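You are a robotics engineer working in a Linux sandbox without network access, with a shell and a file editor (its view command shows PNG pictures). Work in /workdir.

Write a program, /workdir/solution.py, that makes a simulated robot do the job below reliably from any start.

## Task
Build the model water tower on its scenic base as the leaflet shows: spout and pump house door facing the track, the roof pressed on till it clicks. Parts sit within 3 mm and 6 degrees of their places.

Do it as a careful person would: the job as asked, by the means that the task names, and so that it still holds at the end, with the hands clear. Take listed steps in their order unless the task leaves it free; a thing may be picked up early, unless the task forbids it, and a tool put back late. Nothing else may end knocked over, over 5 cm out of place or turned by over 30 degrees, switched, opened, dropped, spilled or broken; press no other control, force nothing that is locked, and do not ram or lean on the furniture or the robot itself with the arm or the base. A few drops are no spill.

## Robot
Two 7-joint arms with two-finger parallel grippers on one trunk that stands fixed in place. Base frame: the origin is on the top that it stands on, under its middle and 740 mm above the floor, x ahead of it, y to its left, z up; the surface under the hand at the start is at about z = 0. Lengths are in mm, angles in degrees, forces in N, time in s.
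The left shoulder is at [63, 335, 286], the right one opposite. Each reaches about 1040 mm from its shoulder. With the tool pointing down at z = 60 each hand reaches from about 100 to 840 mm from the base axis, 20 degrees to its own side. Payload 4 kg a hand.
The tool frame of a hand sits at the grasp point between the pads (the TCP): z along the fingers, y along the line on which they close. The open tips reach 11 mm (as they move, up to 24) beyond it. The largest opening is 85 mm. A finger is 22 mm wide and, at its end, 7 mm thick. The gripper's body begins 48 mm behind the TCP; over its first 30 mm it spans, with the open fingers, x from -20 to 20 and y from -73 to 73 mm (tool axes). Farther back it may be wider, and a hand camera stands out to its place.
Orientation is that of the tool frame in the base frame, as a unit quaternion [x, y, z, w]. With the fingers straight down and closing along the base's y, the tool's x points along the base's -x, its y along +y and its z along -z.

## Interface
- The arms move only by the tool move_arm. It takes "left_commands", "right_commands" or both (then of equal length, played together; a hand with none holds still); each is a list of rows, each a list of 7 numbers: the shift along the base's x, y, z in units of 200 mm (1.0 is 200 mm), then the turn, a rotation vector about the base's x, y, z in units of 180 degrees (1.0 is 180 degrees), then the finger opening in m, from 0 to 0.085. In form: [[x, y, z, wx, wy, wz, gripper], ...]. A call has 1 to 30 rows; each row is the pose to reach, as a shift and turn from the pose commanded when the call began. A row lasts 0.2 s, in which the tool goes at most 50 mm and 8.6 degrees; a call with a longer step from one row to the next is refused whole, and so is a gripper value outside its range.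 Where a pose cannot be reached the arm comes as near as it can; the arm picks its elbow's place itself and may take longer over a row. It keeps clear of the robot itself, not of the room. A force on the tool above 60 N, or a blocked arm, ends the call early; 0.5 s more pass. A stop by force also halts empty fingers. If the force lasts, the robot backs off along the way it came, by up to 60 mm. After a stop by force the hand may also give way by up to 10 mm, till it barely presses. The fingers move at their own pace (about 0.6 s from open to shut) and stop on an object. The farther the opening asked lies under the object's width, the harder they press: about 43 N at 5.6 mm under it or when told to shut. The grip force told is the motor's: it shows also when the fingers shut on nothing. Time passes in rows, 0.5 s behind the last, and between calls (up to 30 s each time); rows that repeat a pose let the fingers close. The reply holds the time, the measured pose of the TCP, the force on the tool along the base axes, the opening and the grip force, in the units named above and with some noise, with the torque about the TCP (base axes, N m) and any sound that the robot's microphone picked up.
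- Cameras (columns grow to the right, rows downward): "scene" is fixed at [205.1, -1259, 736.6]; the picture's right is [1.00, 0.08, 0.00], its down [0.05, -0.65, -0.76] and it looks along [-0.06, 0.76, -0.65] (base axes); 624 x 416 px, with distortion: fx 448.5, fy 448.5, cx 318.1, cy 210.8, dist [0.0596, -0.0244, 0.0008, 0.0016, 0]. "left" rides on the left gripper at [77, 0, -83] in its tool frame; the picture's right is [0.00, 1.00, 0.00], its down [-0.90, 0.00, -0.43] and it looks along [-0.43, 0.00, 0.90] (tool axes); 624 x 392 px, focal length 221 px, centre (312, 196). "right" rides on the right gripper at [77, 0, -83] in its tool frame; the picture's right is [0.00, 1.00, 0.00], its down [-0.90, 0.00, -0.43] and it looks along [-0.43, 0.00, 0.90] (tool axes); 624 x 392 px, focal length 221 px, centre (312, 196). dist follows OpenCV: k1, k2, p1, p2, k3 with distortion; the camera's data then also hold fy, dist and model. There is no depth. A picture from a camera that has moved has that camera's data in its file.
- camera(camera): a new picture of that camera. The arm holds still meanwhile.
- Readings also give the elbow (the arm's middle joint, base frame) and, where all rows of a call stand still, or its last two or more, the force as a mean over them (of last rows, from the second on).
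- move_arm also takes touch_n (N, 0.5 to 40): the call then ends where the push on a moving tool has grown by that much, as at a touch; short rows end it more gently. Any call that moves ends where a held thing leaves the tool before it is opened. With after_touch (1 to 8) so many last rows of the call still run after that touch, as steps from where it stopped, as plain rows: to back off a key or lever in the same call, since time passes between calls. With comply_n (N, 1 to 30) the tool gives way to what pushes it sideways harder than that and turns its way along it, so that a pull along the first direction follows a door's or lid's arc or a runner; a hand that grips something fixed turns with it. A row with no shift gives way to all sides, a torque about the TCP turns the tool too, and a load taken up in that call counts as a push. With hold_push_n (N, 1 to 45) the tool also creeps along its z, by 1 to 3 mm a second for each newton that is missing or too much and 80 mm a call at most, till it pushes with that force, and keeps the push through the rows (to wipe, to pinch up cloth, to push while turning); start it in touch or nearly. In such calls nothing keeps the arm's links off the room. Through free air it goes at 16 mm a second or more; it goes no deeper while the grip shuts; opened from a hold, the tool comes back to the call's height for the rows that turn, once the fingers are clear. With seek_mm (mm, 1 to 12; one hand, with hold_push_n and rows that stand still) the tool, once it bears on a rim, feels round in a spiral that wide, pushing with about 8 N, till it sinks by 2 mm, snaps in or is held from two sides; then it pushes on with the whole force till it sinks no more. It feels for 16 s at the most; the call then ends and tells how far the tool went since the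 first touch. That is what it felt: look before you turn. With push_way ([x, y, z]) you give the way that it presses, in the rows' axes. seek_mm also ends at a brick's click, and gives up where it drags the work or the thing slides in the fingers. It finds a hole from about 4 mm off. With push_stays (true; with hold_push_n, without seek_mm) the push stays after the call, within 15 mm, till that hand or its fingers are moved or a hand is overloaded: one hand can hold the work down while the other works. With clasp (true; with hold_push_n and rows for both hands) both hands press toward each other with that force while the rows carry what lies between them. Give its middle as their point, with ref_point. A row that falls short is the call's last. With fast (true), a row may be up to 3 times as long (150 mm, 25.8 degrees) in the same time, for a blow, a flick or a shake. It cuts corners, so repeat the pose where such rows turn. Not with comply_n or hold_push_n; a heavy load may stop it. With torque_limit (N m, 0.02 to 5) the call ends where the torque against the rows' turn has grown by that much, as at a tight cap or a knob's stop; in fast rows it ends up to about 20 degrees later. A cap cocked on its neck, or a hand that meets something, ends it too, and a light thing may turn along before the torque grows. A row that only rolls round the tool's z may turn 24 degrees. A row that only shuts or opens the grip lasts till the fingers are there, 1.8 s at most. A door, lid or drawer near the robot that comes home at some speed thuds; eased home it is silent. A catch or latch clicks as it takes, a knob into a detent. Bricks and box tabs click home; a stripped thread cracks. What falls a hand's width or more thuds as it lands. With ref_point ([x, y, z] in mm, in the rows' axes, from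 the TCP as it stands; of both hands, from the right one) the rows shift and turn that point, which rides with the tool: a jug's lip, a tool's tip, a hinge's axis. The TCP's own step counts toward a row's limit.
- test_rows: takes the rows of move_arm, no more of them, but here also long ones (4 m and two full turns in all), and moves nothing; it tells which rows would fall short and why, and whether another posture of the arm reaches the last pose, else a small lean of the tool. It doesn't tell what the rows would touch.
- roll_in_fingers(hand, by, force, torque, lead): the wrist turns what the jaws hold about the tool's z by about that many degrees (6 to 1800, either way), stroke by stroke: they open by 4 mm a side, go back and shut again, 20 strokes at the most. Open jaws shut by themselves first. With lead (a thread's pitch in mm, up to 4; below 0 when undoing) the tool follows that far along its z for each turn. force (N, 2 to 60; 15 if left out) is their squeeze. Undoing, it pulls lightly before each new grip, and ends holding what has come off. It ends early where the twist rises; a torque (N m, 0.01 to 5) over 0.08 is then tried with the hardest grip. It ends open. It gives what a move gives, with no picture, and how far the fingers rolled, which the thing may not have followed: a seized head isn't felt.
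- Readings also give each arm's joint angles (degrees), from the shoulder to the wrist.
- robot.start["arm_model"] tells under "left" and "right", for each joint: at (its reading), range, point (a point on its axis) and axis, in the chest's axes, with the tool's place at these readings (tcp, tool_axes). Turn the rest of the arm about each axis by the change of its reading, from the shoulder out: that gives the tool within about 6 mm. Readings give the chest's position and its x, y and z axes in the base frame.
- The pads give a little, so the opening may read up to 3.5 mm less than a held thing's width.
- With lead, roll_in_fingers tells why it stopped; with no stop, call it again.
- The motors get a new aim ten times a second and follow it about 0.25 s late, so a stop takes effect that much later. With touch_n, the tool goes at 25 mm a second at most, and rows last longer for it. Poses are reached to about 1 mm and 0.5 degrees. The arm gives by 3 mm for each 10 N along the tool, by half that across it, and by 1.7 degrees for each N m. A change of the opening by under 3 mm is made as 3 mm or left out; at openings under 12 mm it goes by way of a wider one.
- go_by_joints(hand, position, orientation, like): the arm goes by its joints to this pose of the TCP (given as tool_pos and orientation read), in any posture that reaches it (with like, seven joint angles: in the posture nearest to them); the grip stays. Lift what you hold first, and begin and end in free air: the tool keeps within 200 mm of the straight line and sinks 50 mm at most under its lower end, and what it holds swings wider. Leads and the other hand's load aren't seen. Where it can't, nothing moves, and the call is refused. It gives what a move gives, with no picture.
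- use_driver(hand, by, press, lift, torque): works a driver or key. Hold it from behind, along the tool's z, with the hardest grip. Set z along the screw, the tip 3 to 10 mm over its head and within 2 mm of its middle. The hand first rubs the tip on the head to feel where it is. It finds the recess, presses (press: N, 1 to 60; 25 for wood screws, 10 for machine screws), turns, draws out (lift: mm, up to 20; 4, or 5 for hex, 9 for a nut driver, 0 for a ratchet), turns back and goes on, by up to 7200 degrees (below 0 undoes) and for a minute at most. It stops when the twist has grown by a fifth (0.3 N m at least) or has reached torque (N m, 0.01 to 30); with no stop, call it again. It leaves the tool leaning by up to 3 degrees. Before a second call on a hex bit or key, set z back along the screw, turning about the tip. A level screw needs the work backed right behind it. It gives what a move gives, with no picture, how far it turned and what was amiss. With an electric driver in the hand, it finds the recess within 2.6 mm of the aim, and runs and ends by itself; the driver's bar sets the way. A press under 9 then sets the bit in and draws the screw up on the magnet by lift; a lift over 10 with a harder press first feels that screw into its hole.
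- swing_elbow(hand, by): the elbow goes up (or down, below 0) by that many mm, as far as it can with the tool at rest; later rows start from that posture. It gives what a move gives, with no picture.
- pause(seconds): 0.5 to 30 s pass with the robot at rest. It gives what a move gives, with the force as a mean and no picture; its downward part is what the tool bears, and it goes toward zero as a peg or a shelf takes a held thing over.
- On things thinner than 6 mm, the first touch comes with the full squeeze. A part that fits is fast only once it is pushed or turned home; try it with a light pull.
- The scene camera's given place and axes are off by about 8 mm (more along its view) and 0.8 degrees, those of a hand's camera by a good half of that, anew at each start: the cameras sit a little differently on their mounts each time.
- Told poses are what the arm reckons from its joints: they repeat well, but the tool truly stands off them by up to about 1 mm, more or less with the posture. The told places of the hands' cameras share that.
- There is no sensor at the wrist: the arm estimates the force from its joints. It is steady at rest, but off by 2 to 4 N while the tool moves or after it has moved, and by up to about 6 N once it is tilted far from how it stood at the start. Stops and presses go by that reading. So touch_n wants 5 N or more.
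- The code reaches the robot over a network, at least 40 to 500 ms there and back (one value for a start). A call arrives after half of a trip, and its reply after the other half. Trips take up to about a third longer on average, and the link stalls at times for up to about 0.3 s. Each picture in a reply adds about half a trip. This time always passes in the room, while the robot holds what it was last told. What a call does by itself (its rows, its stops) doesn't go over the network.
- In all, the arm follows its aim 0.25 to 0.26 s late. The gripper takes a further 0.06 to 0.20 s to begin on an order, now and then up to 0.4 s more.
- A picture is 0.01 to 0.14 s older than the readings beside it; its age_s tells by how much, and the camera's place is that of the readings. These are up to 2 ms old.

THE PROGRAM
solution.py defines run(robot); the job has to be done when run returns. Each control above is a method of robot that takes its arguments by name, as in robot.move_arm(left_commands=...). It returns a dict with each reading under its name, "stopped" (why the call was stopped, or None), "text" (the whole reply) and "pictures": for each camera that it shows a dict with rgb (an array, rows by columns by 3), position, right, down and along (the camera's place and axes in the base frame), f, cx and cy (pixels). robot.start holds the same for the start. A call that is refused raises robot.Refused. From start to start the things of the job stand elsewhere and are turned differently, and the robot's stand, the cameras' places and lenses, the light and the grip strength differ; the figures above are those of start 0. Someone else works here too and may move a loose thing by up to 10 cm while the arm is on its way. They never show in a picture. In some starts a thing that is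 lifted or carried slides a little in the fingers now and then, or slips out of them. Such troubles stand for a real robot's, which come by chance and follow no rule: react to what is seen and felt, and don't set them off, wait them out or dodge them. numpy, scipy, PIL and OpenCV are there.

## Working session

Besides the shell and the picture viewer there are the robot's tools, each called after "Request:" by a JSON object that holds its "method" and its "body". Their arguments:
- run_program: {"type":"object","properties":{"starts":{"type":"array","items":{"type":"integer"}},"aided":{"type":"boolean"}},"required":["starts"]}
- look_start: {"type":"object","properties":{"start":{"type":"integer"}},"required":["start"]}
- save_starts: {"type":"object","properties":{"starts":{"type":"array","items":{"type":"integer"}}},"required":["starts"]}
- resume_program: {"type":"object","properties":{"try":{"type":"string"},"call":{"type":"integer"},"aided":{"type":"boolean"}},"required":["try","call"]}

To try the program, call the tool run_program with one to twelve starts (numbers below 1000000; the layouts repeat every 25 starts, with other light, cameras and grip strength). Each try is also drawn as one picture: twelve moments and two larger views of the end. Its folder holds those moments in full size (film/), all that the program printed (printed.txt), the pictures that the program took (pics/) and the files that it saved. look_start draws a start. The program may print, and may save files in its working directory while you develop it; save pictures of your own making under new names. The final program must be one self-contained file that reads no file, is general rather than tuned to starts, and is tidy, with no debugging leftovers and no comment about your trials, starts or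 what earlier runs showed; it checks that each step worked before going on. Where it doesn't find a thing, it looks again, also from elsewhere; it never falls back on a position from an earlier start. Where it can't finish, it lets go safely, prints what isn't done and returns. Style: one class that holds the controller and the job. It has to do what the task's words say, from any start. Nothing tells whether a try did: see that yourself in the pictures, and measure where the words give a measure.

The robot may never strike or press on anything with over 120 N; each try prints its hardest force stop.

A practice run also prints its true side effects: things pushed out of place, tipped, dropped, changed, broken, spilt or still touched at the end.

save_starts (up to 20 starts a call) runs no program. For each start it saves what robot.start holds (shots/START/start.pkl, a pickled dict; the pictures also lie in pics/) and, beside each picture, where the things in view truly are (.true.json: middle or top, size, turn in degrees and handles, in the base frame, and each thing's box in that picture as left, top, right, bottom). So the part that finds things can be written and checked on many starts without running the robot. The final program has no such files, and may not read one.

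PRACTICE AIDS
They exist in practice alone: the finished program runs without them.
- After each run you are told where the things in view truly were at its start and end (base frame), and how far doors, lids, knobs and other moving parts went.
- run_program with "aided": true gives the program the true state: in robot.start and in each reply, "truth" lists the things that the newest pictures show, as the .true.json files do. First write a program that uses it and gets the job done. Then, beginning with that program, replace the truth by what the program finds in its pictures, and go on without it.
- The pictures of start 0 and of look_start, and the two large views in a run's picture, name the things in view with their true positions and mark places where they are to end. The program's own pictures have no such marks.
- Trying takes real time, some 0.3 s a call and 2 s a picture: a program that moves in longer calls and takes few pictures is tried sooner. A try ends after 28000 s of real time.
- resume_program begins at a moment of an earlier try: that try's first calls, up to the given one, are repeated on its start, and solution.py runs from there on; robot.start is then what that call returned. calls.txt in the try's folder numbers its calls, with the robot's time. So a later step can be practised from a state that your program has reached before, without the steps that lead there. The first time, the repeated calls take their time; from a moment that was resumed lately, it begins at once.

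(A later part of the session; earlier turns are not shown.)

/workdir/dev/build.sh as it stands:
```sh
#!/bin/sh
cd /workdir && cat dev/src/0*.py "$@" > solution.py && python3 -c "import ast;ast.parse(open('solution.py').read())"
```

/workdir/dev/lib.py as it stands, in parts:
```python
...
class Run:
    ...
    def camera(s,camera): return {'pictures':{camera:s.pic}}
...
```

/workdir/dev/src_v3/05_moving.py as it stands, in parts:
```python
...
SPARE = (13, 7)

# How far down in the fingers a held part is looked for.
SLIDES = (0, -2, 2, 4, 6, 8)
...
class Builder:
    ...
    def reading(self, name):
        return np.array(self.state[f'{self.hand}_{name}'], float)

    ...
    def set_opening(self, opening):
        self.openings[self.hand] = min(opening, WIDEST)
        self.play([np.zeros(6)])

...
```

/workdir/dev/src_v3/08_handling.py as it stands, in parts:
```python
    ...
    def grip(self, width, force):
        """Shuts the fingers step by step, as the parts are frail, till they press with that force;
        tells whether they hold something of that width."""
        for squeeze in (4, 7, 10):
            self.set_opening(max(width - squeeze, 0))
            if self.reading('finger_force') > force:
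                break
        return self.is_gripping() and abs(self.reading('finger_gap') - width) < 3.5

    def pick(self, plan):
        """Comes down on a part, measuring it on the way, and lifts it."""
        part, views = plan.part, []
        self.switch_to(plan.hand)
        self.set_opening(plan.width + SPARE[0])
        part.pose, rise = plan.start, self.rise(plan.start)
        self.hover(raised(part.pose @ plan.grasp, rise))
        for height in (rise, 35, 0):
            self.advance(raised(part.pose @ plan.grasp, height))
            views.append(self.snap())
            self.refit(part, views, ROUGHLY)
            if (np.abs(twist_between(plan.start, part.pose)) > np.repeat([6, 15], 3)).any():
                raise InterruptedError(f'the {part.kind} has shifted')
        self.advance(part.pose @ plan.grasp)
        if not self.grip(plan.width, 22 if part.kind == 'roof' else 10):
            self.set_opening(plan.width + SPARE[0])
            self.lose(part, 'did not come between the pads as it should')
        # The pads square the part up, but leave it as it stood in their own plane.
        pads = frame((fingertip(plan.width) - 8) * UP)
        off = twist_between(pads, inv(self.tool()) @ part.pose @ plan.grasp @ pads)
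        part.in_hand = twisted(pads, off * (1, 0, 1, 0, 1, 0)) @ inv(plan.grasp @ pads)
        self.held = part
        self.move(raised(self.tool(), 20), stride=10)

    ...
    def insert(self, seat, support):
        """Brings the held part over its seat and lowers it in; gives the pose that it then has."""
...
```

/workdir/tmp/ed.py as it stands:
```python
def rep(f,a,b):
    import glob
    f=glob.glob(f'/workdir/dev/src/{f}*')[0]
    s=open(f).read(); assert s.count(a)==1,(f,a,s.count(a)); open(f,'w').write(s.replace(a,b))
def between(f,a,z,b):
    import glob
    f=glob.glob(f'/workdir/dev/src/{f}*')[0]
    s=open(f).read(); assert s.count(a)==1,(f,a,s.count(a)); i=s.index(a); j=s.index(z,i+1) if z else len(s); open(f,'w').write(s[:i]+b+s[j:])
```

```bash
cd /workdir && python3 tmp/rep.py 031 2>&1 | cut -c1-150
```

```text
== 031_start310
   76 p26 fit_upright roof 0.03 [179.2 77. 16.] up [0. -0. 1.] [122.2 -83. 0. -0. -0. 2.3]
   87 p30 fit_upright roof 0.11 [86.6 307.2 16.] up [0. -0. 1.] [29.6 147.2 0. -0. -0. 5.4]
   148 p58 fit_upright roof 0.02 [473.1 530.5 16.] up [0. 0. 1.] [416.1 370.5 0. 0. 0. 4.1]
   493 p151 end cpu 131 t 1128.9 real 966
== 031_start412
   390 p118 end cpu 99 t 756.4 real 730
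== 031_start413
   124 p45 LOSE bent did not come between the pads as it should [-0.3 -0.5 0. -0. -0. -0.3]
   139 p52 fit_lying bent 0.28 [427.3 410.3 34.] up [-0. -0. 1.] [0.3 -0.7 0. 0. 0. -0.6]
   160 p59 LOSE bent did not come between the pads as it should [-0.1 -0.2 0. 0. 0. -0.4]
   176 p66 fit_lying bent 0.26 [340.6 458.9 34.] up [-0. 0. 1.] [0.6 -0.1 0. 0. 0. -0.8]
   198 p73 LOSE bent did not come between the pads as it should [-0. -0.3 0. 0. -0. -0.4]
   213 p80 fit_lying bent 0.27 [427.2 410.5 34.] up [0. -0. 1.] [0.2 -0.5 0. -0. 0. -0.8]
   426 p142 refit ladder 0.54 [0.9 -0.1 -0. -0. 0. -7.5]
   506 p162 end cpu 207 t 1082.8 real 1135
== 031_start414
   180 p58 PLAN pipe housing left 18 cost 26 [-8.5 0. 71.7] slants [30, 30] to [257.4 -32.9 14.1]
   236 p74 LOSE platform is no longer where it was [-15.2 -50.6 0. -0. -0. -0.]
   253 p81 fit_lying platform 0.36 [120.5 2.3 7.5] up [0. -0. 1.] [-0.5 0.3 0. -0. -0. -0.2]
   262 p85 PLAN platform left 20 cost 46 [0. 0. 33.7] slants [0, 0] to [257.9 -33.1 75.7]
   268 p87 LOSE platform is no longer where it was [-0.3 0.5 0. 0. -0. 0.1]
   284 p94 fit_lying platform 0.37 [120.2 2.2 7.5] up [0. -0. 1.] [-0.8 0.2 0. -0. -0. -0.1]
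   293 p98 PLAN platform left 20 cost 46 [0. 0. 33.7] slants [0, 0] to [257.8 -33.2 75.7]
   306 p101 # move_arm stopped in row 13 (left hand): the held thing left the tool; the commanded pose is now the measured one  F [-0.9 0.6 0.2
   306 p101 LOSE platform slipped out of the fingers [11.8 -0.7 80.8 -17.] TILT 17
   322 p108 fit_lying platform 0.39 [166. -75.1 19.8] up [0.1 0.3 1.] [0. -0.1 -0.2 0.2] TILT 17
   372 p123 # move_arm stopped in row 22 (left hand): the held thing left the tool; the commanded pose is now the measured one  F [-0.1 -0.6 -0
   372 p123 LOSE tank slipped out of the fingers [-88.9 -9.4 119.1 -94.5] TILT 95
   386 p130 fit_lying tank 0.49 [407.8 -21.1 25.2] up [0. -0. -1.] [-0.2 -0.1 0.2 -0.5] TILT 180
   398 p134 PLAN tank right 54.6 cost 55 [8.7 0. 5.6] slants [40, 50] to [218.7 129.4 27.3]
   418 p138 load tank [0.7 0.3 0.4 0.2] TILT 90 grip 54.5 17.5
   439 p145 fit_lying tank 0.47 [196.1 142.4 27.4] up [-0.7 -0.7 0.] [-0.9 0.4 -0.6 -0.2] TILT 90
   475 p156 fit_lying tank 0.56 [135.3 143.3 25.] up [-0. 0. 1.] [-0.7 0.3 0. -0. 0. 2.2]
   647 p200 end cpu 535 t 1821.6 real 1724
== 031_start415
   106 p38 fit_upright spout 0.21 [299.4 569. 25.] up [-0. -0. 1.] [0.4 -1.3 0. 0. -0. 179.9]
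   403 p120 end cpu 96 t 847.5 real 782
== 031_start416
   415 p119 end cpu 97 t 730.8 real 735
== 031_start417
   355 p110 refit ladder 0.6 [0.3 -0.5 0. 0. -0. -6.2]
   423 p128 end cpu 102 t 852.1 real 804
== 031_start418
   184 p61 # move_arm stopped in row 6 (right hand): the held thing left the tool; the commanded pose is now the measured one  F [0.6 -0.4 -2.7
   184 p61 LOSE pipe housing slipped out of the fingers [-6. -18.7 82.2 0.1 -0.1 4.2]
   200 p68 fit_lying pipe housing 0.47 [377.2 -290. 31.] up [-0. -0. 1.] [-0.8 0. 0. -0. 0. -1.]
   274 p88 LOSE platform is no longer where it was [5.5 -70.6 0. -0. -0. -0.4]
   291 p95 fit_lying platform 0.41 [100.2 -44. 7.5] up [-0. -0. 1.] [0.2 0.1 0. 0. -0. 0.3]
   343 p107 load platform [0.6 0.2 1.7 -0.9] TILT 7 grip 58.1 18.2
   522 p155 end cpu 204 t 1186.6 real 1145
== 031_start419
   353 p106 PLAN pump house left 42 cost 39 [-0. -4.4 49.] slants [20, 20] to [176. 176. 0.]
   375 p110 PLAN pump house left 36 cost 31 [5.8 -0. 54.5] slants [50, 50] to [265.6 368.8 13.6]
   418 p122 end cpu 219 t 770.7 real 1004
== 031_start420
   400 p119 end cpu 97 t 887.4 real 778
== 031_start424
   510 p142 end cpu 294 t 936.5 real 1253
```

```bash
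cd /workdir && sed -n '/survey/,/^2[3-9][0-9] /p' runs/031_start413/log.txt | cut -c1-170 | head -50; echo; grep -n "" runs/031_start413/calls.txt | sed -n '120,126p;157,161p;195,199p' | cut -c1-220; echo; awk '$1>=253 && $1<=345' runs/031_start414/log.txt | cut -c1-170
```

```text
110 p42 survey [([435.0, 192.0], -131)] cpu 47 t 261.7
110 p42 PLAN bent left 8 cost 7 [-0. -2.3 71.9] slants [10, 10] to [194.4 447.9 13.6]
115 p43 refit bent 0.56 [0.4 -0.9 0. -0. -0. 0.4]
117 p44 refit bent 0.58 [-0.2 -0.5 0. -0. 0. -0.2]
119 p45 refit bent 0.55 [-0.3 -0.5 0. -0. -0. -0.3]
124 p45 LOSE bent did not come between the pads as it should [-0.3 -0.5 0. -0. -0. -0.3]
139 p52 fit_lying bent 0.28 [427.3 410.3 34.] up [-0. -0. 1.] [0.3 -0.7 0. 0. 0. -0.6]
147 p56 refit base 0.68 [0.4 -0.3 -0.2 -0. -0.1 -0.7]
147 p56 PLAN bent left 8 cost 7 [-0. -2.3 71.9] slants [10, 10] to [193.8 447.1 13.7]
152 p57 refit bent 0.52 [1. -1.5 -0. 0. 0. -0.2]
154 p58 refit bent 0.47 [0. -1.3 0. 0. 0. -0.2]
156 p59 refit bent 0.52 [-0.1 -1.2 0. 0. 0. -0.4]
160 p59 LOSE bent did not come between the pads as it should [-0.1 -0.2 0. 0. 0. -0.4]
176 p66 fit_lying bent 0.26 [340.6 458.9 34.] up [-0. 0. 1.] [0.6 -0.1 0. 0. 0. -0.8]
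185 p70 refit base 0.69 [0.4 -0.4 -0.2 -0. -0.1 -0.8]
185 p70 PLAN bent left 8 cost 7 [-0. -2.3 71.9] slants [10, 10] to [193.8 447. 13.7]
189 p71 refit bent 0.5 [0.2 0.6 0. 0. -0. -1.]
191 p72 refit bent 0.47 [-0.1 -0.2 0. 0. -0. -0.3]
193 p73 refit bent 0.46 [-0. -0.3 0. 0. -0. -0.4]
198 p73 LOSE bent did not come between the pads as it should [-0. -0.3 0. 0. -0. -0.4]
213 p80 fit_lying bent 0.27 [427.2 410.5 34.] up [0. -0. 1.] [0.2 -0.5 0. -0. 0. -0.8]
222 p84 refit base 0.7 [0.4 -0.4 -0.3 -0.1 -0.2 -0.7]
222 p84 PLAN bent left 52 cost 7 [-4.5 0. 66.9] slants [30, 30] to [193.7 447. 13.6]
226 p85 refit bent 0.58 [0.8 -0.8 -0. 0. -0. -0.7]
228 p86 refit bent 0.62 [0.4 -0.7 0. 0. -0. -0.9]
230 p87 refit bent 0.59 [0.3 -0.8 0.1 -0. -0. -1.2]

120:120 282.6 s move_arm
121:121 288.3 s move_arm
122:122 294.0 s move_arm
123:123 299.7 s move_arm
124:124 300.9 s move_arm
125:125 303.0 s move_arm
126:126 304.8 s go_by_joints
157:157 379.9 s move_arm
158:158 385.7 s move_arm
159:159 391.4 s move_arm
160:160 392.8 s move_arm
161:161 394.9 s move_arm
195:195 513.4 s move_arm
196:196 519.1 s move_arm
197:197 524.8 s move_arm
198:198 525.9 s move_arm
199:199 528.1 s move_arm

253 p81 fit_lying platform 0.36 [120.5 2.3 7.5] up [0. -0. 1.] [-0.5 0.3 0. -0. -0. -0.2]
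262 p85 refit base 0.7 [-0.3 -0.2 -0.3 -0. -0. -0.1]
262 p85 seated bent True 0.49 [-0.3 -0.5 0. -0. 0. -0.1] true [0.1 -0.3 -0.3 -0.1 0.1 -0.1]
262 p85 seated bent True 0.48 [0.3 -0. 0. -0.7 -0.5 -1.] true [-0.3 -0. -0.3 -0.1 0.1 -0.1]
262 p85 seated pipe housing True 0.69 [0.3 -0.3 0. 0.3 -0.1 0.4] true [-0.1 -0.2 -0.3 0. -0.1 -0.1]
262 p85 PLAN platform left 20 cost 46 [0. 0. 33.7] slants [0, 0] to [257.9 -33.1 75.7]
266 p86 refit platform 0.61 [-0.3 0.5 0. 0. -0. 0.1]
268 p87 LOSE platform is no longer where it was [-0.3 0.5 0. 0. -0. 0.1]
284 p94 fit_lying platform 0.37 [120.2 2.2 7.5] up [0. -0. 1.] [-0.8 0.2 0. -0. -0. -0.1]
293 p98 refit base 0.71 [-0.4 -0.2 -0.2 -0. -0. -0.1]
293 p98 seated bent True 0.48 [-0.6 -0.4 -0.1 -0.1 0.3 0.2] true [0. -0.4 -0.3 -0.1 0. -0.1]
293 p98 seated bent True 0.48 [0.1 0.1 -0.1 -0.4 -0.3 -0.5] true [-0.4 -0.1 -0.2 -0.1 0. -0.1]
293 p98 seated pipe housing True 0.68 [0.4 -0.2 -0.1 0.3 -0.4 0.7] true [-0.2 -0.2 -0.3 0. -0. -0.1]
293 p98 PLAN platform left 20 cost 46 [0. 0. 33.7] slants [0, 0] to [257.8 -33.2 75.7]
298 p99 refit platform 0.63 [-0.7 0.2 0. -0. -0. 0.1]
300 p100 refit platform 0.64 [-0.5 0. 0. -0. -0. -0.2]
302 p101 refit platform 0.65 [-0.5 -0. 0. -0. -0. -0.2]
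306 p101 # move_arm stopped in row 13 (left hand): the held thing left the tool; the commanded pose is now the measured one  F [-0.9 0.6 0.2]
306 p101 LOSE platform slipped out of the fingers [11.8 -0.7 80.8 -17.] TILT 17
322 p108 fit_lying platform 0.39 [166. -75.1 19.8] up [0.1 0.3 1.] [0. -0.1 -0.2 0.2] TILT 17
331 p112 refit base 0.67 [-0.4 -0.1 -0.1 -0. -0. 0.]
331 p112 seated bent True 0.49 [-0.2 0. -0.2 0.6 0.2 0.2] true [0. -0.2 -0.1 0. -0. 0.]
331 p112 seated bent True 0.47 [0.2 0.2 -0.2 0. 0.1 -0.1] true [-0.4 0.1 -0.1 0. -0. 0.]
331 p112 seated pipe housing True 0.63 [0.5 -0.2 -0.1 0.1 -0.1 0.4] true [-0.2 -0. -0.1 0. -0. 0.]
331 p112 PLAN platform left 58 cost 9 [0. 3.8 26.4] slants [10, 10] to [257.8 -33. 75.9]
335 p113 refit platform 0.7 [0.1 -0.7 -0.2 0.2] TILT 17
337 p114 refit platform 0.61 [-0. -0.6 -0.2 0.2] TILT 17
339 p115 refit platform 0.61 [-0. -0.4 -0.3 0.2] TILT 17
344 p115 carried 121.0 joints [40. 30. -21. 102. 2. 54. 114.] vs [54. 28. 0. 102. -11. 55. 125.]
```

```bash
cd /workdir && grep -h -A6 "PLAN bent [a-z]* 8 " runs/0{28,31}_start*/log.txt | grep "load bent" | cut -c1-120 | head -20; grep -l "PLAN bent [a-z]* 8 " runs/0*/log.txt | tr '\n' ' '; echo; grep "load " runs/031_start413/log.txt | awk '{print $4, $(NF-1), $NF}' | uniq | tr '\n' ';'
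cat > solution.py <<'EOF'
import numpy as np
from PIL import Image
def run(robot):
    print(robot.start['text'][:900])
    for g in (4,1,0):
        r=robot.move_arm(left_commands=[[0,0,0,0,0,0,g/1000]])
        print(g,r['time'],r['left_finger_gap'],r['left_finger_force'],r['stopped'],r['text'][:300].replace('\n',' | '))
        robot.camera(camera='left')
EOF
```

```text
168 p60 load bent [7.1 8.8 4.1 -19.9] TILT 20 grip 8.1 20.8
253 p78 load bent [-0.4 0.3 0.1 0. 0.3 -0.1] grip 8.1 36.7
303 p92 load bent [15.9 17.1 2.3 0.1 -0.1 -0.1] TILT 3 grip 8.1 33.5
418 p122 load bent [-1.9 2. -0. 4.2 -3.3 -1.7] TILT 3 grip 8.4 18.0
150 p54 load bent [0.1 -0.3 0.2 -0.2 -0.5 0.3] TILT 1 grip 8.0 21.4
168 p56 load bent [-0.1 -0.1 -0.7 -0.1 0. 0.1] grip 7.9 33.6
157 p54 load bent [-0.3 0.4 -0.1 -0.2 0.4 -0.4] grip 7.5 25.0
runs/017_start18/log.txt runs/022_start13/log.txt runs/024_start15/log.txt runs/024_start43/log.txt runs/025_start38/log.txt runs/026_start40/log.txt runs/028_start213/log.txt runs/028_start218/log.txt runs/031_start413/log.txt runs/031_start415/log.txt runs/031_start418/log.txt 
bent 52.0 18.8;bent 52.0 18.6;bent 52.0 19.1;bent 52.0 18.9;bent 52.0 18.8;bent 52.0 18.9;pipe 18.0 19.6;pipe 18.0 20.1;pipe 18.0 20.0;platform 58.1 18.7;platform 58.1 19.1;platform 58.1 18.6;tank 54.7 19.1;tank 54.7 19.0;tank 54.7 19.2;roof 12.9 19.8;roof 12.9 19.4;roof 12.9 19.7;spout 20.1 20.1;spout 20.1 20.2;spout 20.1 19.5;ladder 15.3 20.1;ladder 15.3 19.9;pump 36.0 18.7;pump 36.0 18.4;
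```

Request:
{"method": "resume_program", "body": {"try": "031_start413", "call": 120}}

```text
start 413: the program ran to its end; ended at 301 s after 6 calls; force stops 0; side effects: wt bent1 is still touched; picture: runs/032_start413/film.png
truly, at the start (base frame, mm): scenic base middle [215.0, 404.0, 11.0], turned -41.0 degrees; timber bent middle [340.0, 460.0, 34.0], turned -127.0 degrees; timber bent middle [427.0, 411.0, 34.0], turned -145.0 degrees; pipe housing middle [464.0, 480.0, 31.0], turned 33.0 degrees; tower ladder middle [220.0, 243.0, 59.0], turned -134.0 degrees; pump house middle [95.0, 504.0, 26.0], turned 168.0 degrees; tank platform middle [308.0, 628.0, 8.0], turned -180.0 degrees; water tank middle [306.0, 232.0, 25.0], turned -16.0 degrees; water spout middle [457.0, 332.0, 25.0], turned -35.0 degrees; tank roof middle [214.0, 162.0, 16.0], turned 20.0 degrees; water tower leaflet middle [508.0, 135.0, 133.0], turned -130.0 degrees; thumb nut middle [468.0, 624.0, 7.0], turned 45.0 degrees; white spacer middle [501.0, 660.0, 19.0], turned -135.0 degrees; white spacer middle [535.0, 694.0, 19.0], turned -135.0 degrees; track curve middle [611.0, 537.0, 20.0], turned -135.0 degrees; white spacer middle [569.0, 728.0, 19.0], turned -135.0 degrees
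truly, at the end (base frame, mm): scenic base middle [215.0, 404.0, 11.0], turned -41.0 degrees; timber bent middle [340.0, 460.0, 34.0], turned -127.0 degrees; timber bent middle [427.0, 411.0, 34.0], turned -145.0 degrees; pipe housing middle [464.0, 480.0, 31.0], turned 33.0 degrees; tower ladder middle [220.0, 243.0, 59.0], turned -134.0 degrees; pump house middle [95.0, 504.0, 26.0], turned 168.0 degrees; tank platform middle [308.0, 628.0, 8.0], turned -180.0 degrees; water tank middle [306.0, 232.0, 25.0], turned -16.0 degrees; water spout middle [457.0, 332.0, 25.0], turned -35.0 degrees; tank roof middle [214.0, 162.0, 16.0], turned 20.0 degrees; track curve middle [611.0, 537.0, 20.0], turned -135.0 degrees; thumb nut middle [468.0, 624.0, 7.0], turned 45.0 degrees; white spacer middle [501.0, 660.0, 19.0], turned -135.0 degrees; water tower leaflet middle [508.0, 135.0, 133.0], turned -130.0 degrees; track curve middle [656.0, 582.0, 20.0], turned -135.0 degrees; white spacer middle [535.0, 694.0, 19.0], turned -135.0 degrees
time: 282.6
left_tool_pos: [428.8, 408.7, 72.7]
left_orientation: [0.883, -0.461, -0.077, -0.04]
left_wrist_force: [0.2, 0.0, 0.6]
left_moment: [-0.15, -0.01, 0.07]
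left_finger_gap: 21.1
left_finger_force: 0.1
left_joint angles: [-4.3, 32.7, 1.2, 113.8, 12.8, 39.2, 50.1]
left_elbow: [286.2, 352.0, 640.2]
right_tool_pos: [315.6, -115.9, 859.7]
right_orientation: [0.07, 0.863, 0.352, 0.356]
right_wrist_force: [2.1, 2.7, -1.0]
right_moment: [0.08, -0.22, -0.23]
right_finger_gap: 85.3
right_finger_force: 0.0
right_joint angles: [39.9, 0.1, 1.4, 11.7, -1.4, 108.2, 131.0]
right_elbow: [64.1, -334.0, 707.0]
left joints allow a turn about the tool's z of: [180.0, -300.0]
chest position: [0.0, -0.2, 285.8]
chest axes: [[1.0, 0.0, 0.0], [0.0, 1.0, 0.0], [0.0, 0.0, 1.0]]
4 288.3 8.2 4.7 None time: 288.3 | left_tool_pos: [428.8, 408.7, 72.6] | left_orientation: [0.883, -0.461, -0.077, -0.04] | left_wrist_force: [0.2, -0.1, 0.6] | left_mean force: [0.22, -0.14, 0.56] | left_moment: [-0.13, -0.02, 0.07] | left_finger_gap: 8.2 | left_finger_force: 4.7 | left_joint angles: [-4.2, 32.7, 1.2, 113.8, 12.8, 39.
1 294.3 8.2 5.3 None time: 294.3 | left_tool_pos: [428.8, 408.7, 72.6] | left_orientation: [0.883, -0.461, -0.077, -0.04] | left_wrist_force: [0.2, -0.1, 0.7] | left_mean force: [0.2, -0.1, 0.6] | left_moment: [-0.13, -0.02, 0.07] | left_finger_gap: 8.2 | left_finger_force: 5.3 | left_joint angles: [-4.2, 32.7, 1.2, 113.8, 12.8, 39.2, 
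0 300.4 8.2 4.8 None time: 300.4 | left_tool_pos: [428.8, 408.7, 72.6] | left_orientation: [0.883, -0.461, -0.077, -0.04] | left_wrist_force: [0.2, -0.1, 0.5] | left_mean force: [0.21, -0.09, 0.59] | left_moment: [-0.14, -0.01, 0.06] | left_finger_gap: 8.2 | left_finger_force: 4.8 | left_joint angles: [-4.2, 32.7, 1.2, 113.8, 12.8, 39.
```

```bash
cd /workdir && ls runs/032_start413/pics | head; cat > solution.py <<'EOF'
import numpy as np
def run(robot):
    def show(tag,r): print(tag,r['time'],r['left_finger_gap'],r['left_finger_force'],r['left_tool_pos'],r['left_wrist_force'],r['stopped'],[l for l in r['text'].split('\n') if not l.startswith(('left_','right_','time','chest','left joints','right joints'))])
    def mv(g,n=1,d=(0,0,0)): return robot.move_arm(left_commands=[[d[0]/200,d[1]/200,d[2]/200,0,0,0,g/1000]]*n)
    show('4',mv(4))
    show('pause',robot.pause(seconds=2))
    show('4x10',mv(4,10))
    show('up1',mv(4,1,(0,0,1)))
    show('pause',robot.pause(seconds=2))
    show('up3',mv(4,1,(0,0,3)))
    show('pause',robot.pause(seconds=2))
    show('down4',mv(4,3,(0,0,-4)))
    show('open',mv(14))
    show('0',mv(0))
    show('open',mv(14))
    show('4x8',mv(4,8))
    show('open',mv(21))
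    show('12',mv(12))
    show('4',mv(4))
EOF
```

```text
151_left.json
151_left.png
153_left.json
153_left.png
156_left.json
156_left.png
```

Request:
{"method": "resume_program", "body": {"try": "031_start413", "call": 120}}

```text
start 413: the program ran to its end; ended at 321 s after 15 calls; force stops 0; side effects: wt bent1 is still touched; picture: runs/033_start413/film.png
truly, at the start (base frame, mm): scenic base middle [215.0, 404.0, 11.0], turned -41.0 degrees; timber bent middle [340.0, 460.0, 34.0], turned -127.0 degrees; timber bent middle [427.0, 411.0, 34.0], turned -145.0 degrees; pipe housing middle [464.0, 480.0, 31.0], turned 33.0 degrees; tower ladder middle [220.0, 243.0, 59.0], turned -134.0 degrees; pump house middle [95.0, 504.0, 26.0], turned 168.0 degrees; tank platform middle [308.0, 628.0, 8.0], turned -180.0 degrees; water tank middle [306.0, 232.0, 25.0], turned -16.0 degrees; water spout middle [457.0, 332.0, 25.0], turned -35.0 degrees; tank roof middle [214.0, 162.0, 16.0], turned 20.0 degrees; water tower leaflet middle [508.0, 135.0, 133.0], turned -130.0 degrees; thumb nut middle [468.0, 624.0, 7.0], turned 45.0 degrees; white spacer middle [501.0, 660.0, 19.0], turned -135.0 degrees; white spacer middle [535.0, 694.0, 19.0], turned -135.0 degrees; track curve middle [611.0, 537.0, 20.0], turned -135.0 degrees; white spacer middle [569.0, 728.0, 19.0], turned -135.0 degrees
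truly, at the end (base frame, mm): scenic base middle [215.0, 404.0, 11.0], turned -41.0 degrees; timber bent middle [340.0, 460.0, 34.0], turned -127.0 degrees; timber bent middle [427.0, 411.0, 34.0], turned -145.0 degrees; pipe housing middle [464.0, 480.0, 31.0], turned 33.0 degrees; tower ladder middle [220.0, 243.0, 59.0], turned -134.0 degrees; pump house middle [95.0, 504.0, 26.0], turned 168.0 degrees; tank platform middle [308.0, 628.0, 8.0], turned -180.0 degrees; water tank middle [306.0, 232.0, 25.0], turned -16.0 degrees; water spout middle [457.0, 332.0, 25.0], turned -35.0 degrees; tank roof middle [214.0, 162.0, 16.0], turned 20.0 degrees; track curve middle [611.0, 537.0, 20.0], turned -135.0 degrees; thumb nut middle [468.0, 624.0, 7.0], turned 45.0 degrees; white spacer middle [501.0, 660.0, 19.0], turned -135.0 degrees; water tower leaflet middle [508.0, 135.0, 133.0], turned -130.0 degrees; track curve middle [656.0, 582.0, 20.0], turned -135.0 degrees; white spacer middle [535.0, 694.0, 19.0], turned -135.0 degrees
4 288.3 8.2 4.7 [428.8, 408.7, 72.6] [0.2, -0.1, 0.6] None []
pause 291.0 8.2 4.7 [428.8, 408.7, 72.6] [0.3, -0.1, 0.7] None []
4x10 293.7 8.2 5.2 [428.8, 408.7, 72.6] [0.3, 0.0, 0.5] None []
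up1 294.6 8.2 5.5 [428.6, 408.6, 73.5] [-0.8, 0.7, -1.0] None []
pause 297.4 8.2 5.1 [428.5, 408.6, 73.4] [-0.9, 0.8, -0.9] None []
up3 298.3 8.2 5.6 [429.0, 408.6, 76.8] [-2.6, 0.9, -2.0] None []
pause 301.0 8.2 5.3 [428.9, 408.7, 76.6] [-2.6, 1.0, -2.0] None []
down4 302.3 8.2 5.3 [428.4, 408.8, 72.9] [-0.4, 1.3, -0.1] None []
open 303.4 14.3 0.0 [428.5, 408.8, 72.9] [-0.4, 1.2, 0.0] None []
0 304.6 8.2 20.1 [428.5, 408.8, 72.9] [-0.4, 1.1, 0.2] None []
open 305.7 13.9 0.1 [428.5, 408.8, 72.9] [-0.4, 1.2, 0.2] None []
4x8 312.8 8.2 7.0 [428.5, 408.8, 72.9] [-0.4, 1.3, 0.0] None []
open 313.9 21.1 0.1 [428.5, 408.8, 72.8] [-0.4, 1.2, 0.1] None []
12 315.2 12.2 0.0 [428.5, 408.7, 72.8] [-0.2, 1.2, 0.0] None []
4 321.0 8.2 5.4 [428.5, 408.7, 72.8] [-0.3, 1.3, 0.1] None []
```

```bash
cd /workdir && ls runs/031_start413 runs | tr '\n' ' ' | cut -c1-600; echo; grep -rIl -i "broke\|crack\|crush" runs/*/*.txt dev/*.py dev/*.md tmp/*.py 2>/dev/null | head; for d in 028_start213 028_start218 031_start415 031_start418 026_start40 025_start38 024_start43 024_start15; do n=$(grep -A4 "PLAN bent [a-z]* 8 " runs/$d/log.txt | grep "refit bent" | sed -n 3p | cut -d' ' -f1); echo $d $n $(sed -n "$((n)),$((n+5))p" runs/$d/calls.txt | awk '{printf "%s ", $2}') $(grep -A6 "PLAN bent [a-z]* 8 " runs/$d/log.txt | grep "load bent" | head -1 | awk '{print $(NF-1), $NF}'); done; grep -h "load " runs/0{2[4-9],31}_start*/log.txt | awk '{k=$4" "int($(NF-1)+.5); if(!(k in lo)||$NF<lo[k])lo[k]=$NF; if($NF>hi[k])hi[k]=$NF; n[k]++} END{for(k in n) print k, n[k], lo[k], hi[k]}' | sort
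```

```text
runs: 002_start1 004_start9 005_start0 006_start0 007_start12 007_start13 008_start0 009_start0 010_start1 010_start9 011_start0 011_start10 011_start11 011_start12 011_start13 011_start14 011_start2 011_start3 011_start4 011_start6 011_start7 011_start8 012_start1 013_start1 013_start18 013_start20 013_start3 014_start1 015_start1 016_start0 016_start18 016_start3 017_start0 017_start18 017_start2 017_start20 017_start3 017_start4 017_start6 017_start7 018_start6 019_start13 019_start22 019_start8 020_start9 021_start0 021_start20 021_start9 022_start13 023_start17 023_start19 023_start21 023

028_start213 122 316.7 318.2 319.5 321.0 322.6 328.7 8.1 20.8
028_start218 144 301.6 302.7 304.1 305.4 306.9 311.0 8.0 21.4
031_start415 162 408.4 410.0 411.7 413.2 414.8 420.0 7.9 33.6
031_start418 150 330.3 331.7 332.8 334.1 335.9 340.0 7.5 25.0
026_start40 154 337.2 338.5 339.6 341.0 342.4 347.3 8.1 20.7
025_start38 135 338.9 340.2 341.4 347.2 353.1 354.4 8.0 7.2
024_start43 109 250.3 251.6 252.8 254.1 255.9 260.0 8.0 20.5
024_start15 111 270.3 271.8 273.3 274.9 276.5 281.6 8.2 30.5
bent 51 13 17.7 19.8
bent 52 309 15.7 21.3
bent 8 50 6.9 37.3
ladder 15 167 14.9 22.3
ladder 4 17 17.2 36.0
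pipe 18 173 16.1 22.1
platform 20 9 18.2 19.4
platform 57 3 16.5 17.0
platform 58 173 16.3 21.6
pump 35 1 18.6 18.6
pump 36 183 16.1 21.9
pump 38 1 19.3 19.3
pump 42 10 17.3 21.2
roof 13 174 16.5 42.0
roof 56 2 30.9 34.5
spout 20 176 16.6 22.3
tank 53 21 16.8 21.6
tank 54 60 15.9 21.3
tank 55 93 16.7 21.0
```

```bash
cd /workdir && cat > solution.py <<'EOF'
import numpy as np
def run(robot):
    def show(tag,r): print(tag,r['time'],r['left_finger_gap'],r['left_finger_force'])
    def mv(g,n=1,d=(0,0,0)): return robot.move_arm(left_commands=[[d[0]/200,d[1]/200,d[2]/200,0,0,0,g/1000]]*n)
    for g in (4,14,1,14,2,14,3,14,0,21,1,21,2,21,0):
        show(g,mv(g))
    show('pause',robot.pause(seconds=3))
    show('open',mv(21))
EOF
grep -h "load roof" runs/0{28,31}_start*/log.txt | awk '{printf "%d ", $NF}'
```

```text
18 17 18 25 24 25 25 25 25 31 32 31 23 23 23 28 28 29 31 31 31 18 18 18 31 32 32 31 31 31 25 25 25 19 20 19 40 40 40 29 29 29 19 19 19 30 29 29 22 22 22 19 20 19 39 40 39 30 30 30 22 21 22 39 39 39 18 18 18 
```

Request:
{"method": "resume_program", "body": {"try": "031_start413", "call": 120}}

```text
start 413: the program ran to its end; ended at 324 s after 17 calls; force stops 0; side effects: none; picture: runs/034_start413/film.png
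truly, at the start (base frame, mm): scenic base middle [215.0, 404.0, 11.0], turned -41.0 degrees; timber bent middle [340.0, 460.0, 34.0], turned -127.0 degrees; timber bent middle [427.0, 411.0, 34.0], turned -145.0 degrees; pipe housing middle [464.0, 480.0, 31.0], turned 33.0 degrees; tower ladder middle [220.0, 243.0, 59.0], turned -134.0 degrees; pump house middle [95.0, 504.0, 26.0], turned 168.0 degrees; tank platform middle [308.0, 628.0, 8.0], turned -180.0 degrees; water tank middle [306.0, 232.0, 25.0], turned -16.0 degrees; water spout middle [457.0, 332.0, 25.0], turned -35.0 degrees; tank roof middle [214.0, 162.0, 16.0], turned 20.0 degrees; water tower leaflet middle [508.0, 135.0, 133.0], turned -130.0 degrees; thumb nut middle [468.0, 624.0, 7.0], turned 45.0 degrees; white spacer middle [501.0, 660.0, 19.0], turned -135.0 degrees; white spacer middle [535.0, 694.0, 19.0], turned -135.0 degrees; track curve middle [611.0, 537.0, 20.0], turned -135.0 degrees; white spacer middle [569.0, 728.0, 19.0], turned -135.0 degrees
truly, at the end (base frame, mm): scenic base middle [215.0, 404.0, 11.0], turned -41.0 degrees; timber bent middle [340.0, 460.0, 34.0], turned -127.0 degrees; timber bent middle [426.0, 411.0, 34.0], turned -145.0 degrees; pipe housing middle [464.0, 480.0, 31.0], turned 33.0 degrees; tower ladder middle [220.0, 243.0, 59.0], turned -134.0 degrees; pump house middle [95.0, 504.0, 26.0], turned 168.0 degrees; tank platform middle [308.0, 628.0, 8.0], turned -180.0 degrees; water tank middle [306.0, 232.0, 25.0], turned -16.0 degrees; water spout middle [457.0, 332.0, 25.0], turned -35.0 degrees; tank roof middle [214.0, 162.0, 16.0], turned 20.0 degrees; track curve middle [611.0, 537.0, 20.0], turned -135.0 degrees; thumb nut middle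 [468.0, 624.0, 7.0], turned 45.0 degrees; white spacer middle [501.0, 660.0, 19.0], turned -135.0 degrees; water tower leaflet middle [508.0, 135.0, 133.0], turned -130.0 degrees; track curve middle [656.0, 582.0, 20.0], turned -135.0 degrees; white spacer middle [535.0, 694.0, 19.0], turned -135.0 degrees
4 288.3 8.2 4.7
14 289.4 14.3 0.2
1 290.5 8.2 19.7
14 292.1 13.9 0.1
2 297.9 8.2 10.5
14 299.0 13.9 0.1
3 304.7 8.2 9.2
14 306.2 13.9 0.1
0 307.4 8.2 19.5
21 308.7 20.7 0.0
1 310.0 8.2 19.6
21 311.2 20.7 0.1
2 316.9 8.2 10.3
21 318.0 21.1 0.1
0 319.1 8.2 19.5
pause 322.9 8.2 19.6
open 324.0 20.7 0.1
```

```bash
cd /workdir && cat > tmp/e10.py <<'EOF'
import sys; sys.path.insert(0,'tmp')
from ed import *
rep('08',"""            if self.reading('finger_force') > force:
                break
""","""            if self.reading('finger_force') > force:
                break
            if self.reading('finger_force') < FIRM:
                self.set_opening(width + SPARE[1])
""")
rep('08',"""        tells whether they hold something of that width.\"\"\"""","""        a slack grip is taken anew. Tells whether they hold something of that width.\"\"\"""")
rep('08',"22 if part.kind == 'roof' else 10)","HARD if part.kind == 'roof' else FIRM)")
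rep('05',"""# How far down in the fingers""","""# The grip that carries a part, and the one that presses the roof on.
FIRM, HARD = 13, 22

# How far down in the fingers""")
EOF
python3 tmp/e10.py; cat tmp/v.py | head -30; export OMP_NUM_THREADS=1; python3 tmp/v.py 031_start414 "[86,87,99,100]" "0,0,624,392,1,2"
```

```text
# crops of logged pictures: run, list, x0,y0,x1,y1, scale, cols
import pickle,sys,cv2,numpy as np
D=pickle.load(open(f'runs/{sys.argv[1]}/log.pkl','rb')); L=D['log']
x0,y0,x1,y1,sc,n=eval(sys.argv[3]) if len(sys.argv)>3 else (0,0,624,392,.8,3); ims=[]
for i in eval(sys.argv[2]):
    im=cv2.resize(cv2.imdecode(L[i]['pic']['rgb'],1)[y0:y1,x0:x1,::-1],None,fx=sc,fy=sc,interpolation=cv2.INTER_CUBIC); im=(255*(im/255.)**.7).astype('u1'); cv2.putText(im,str(i),(4,20),0,.7,(0,255,255),2); ims.append(im)
while len(ims)%n: ims.append(ims[0]*0)
cv2.imwrite('tmp/a.png',np.vstack([np.hstack(ims[k:k+n]) for k in range(0,len(ims),n)]))
```

View /workdir/tmp/a.png

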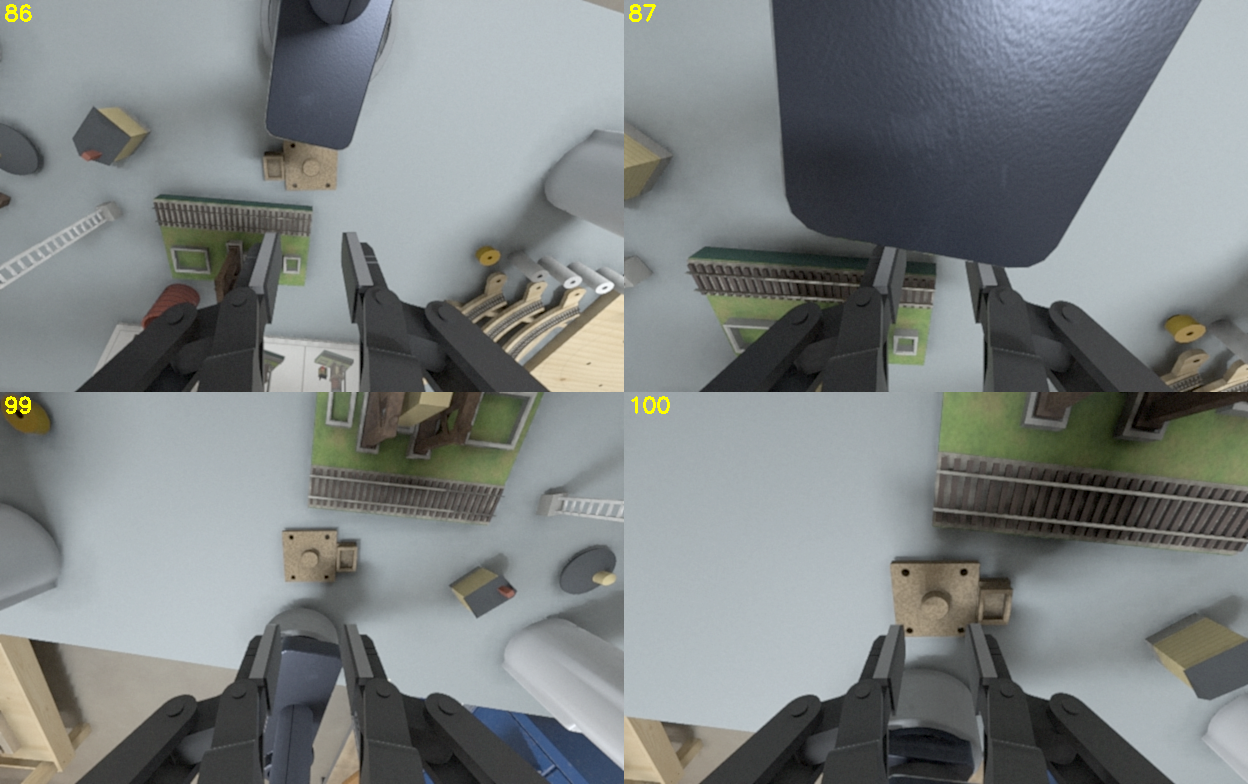

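```bash
cd /workdir && sh dev/build.sh && python3 tmp/lint.py | grep -v "^free"; awk 'length>100' solution.py | head; grep -n -A14 "def grip" solution.py; cp solution.py tmp/solution_035.py; md5sum solution.py
```

```text
unused __init__
1865
1657:    def grip(self, width, force):
1658-        """Shuts the fingers step by step, as the parts are frail, till they press with that force;
1659-        a slack grip is taken anew. Tells whether they hold something of that width."""
1660-        for squeeze in (4, 7, 10):
1661-            self.set_opening(max(width - squeeze, 0))
1662-            if self.reading('finger_force') > force:
1663-                break
1664-            if self.reading('finger_force') < FIRM:
1665-                self.set_opening(width + SPARE[1])
1666-        return self.is_gripping() and abs(self.reading('finger_gap') - width) < 3.5
1667-
1668-    def pick(self, plan):
1669-        """Comes down on a part, measuring it on the way, and lifts it."""
1670-        part, views = plan.part, []
1671-        self.switch_to(plan.hand)
cfc806c1c05cd9b2995eea81f95b32d2  solution.py
```

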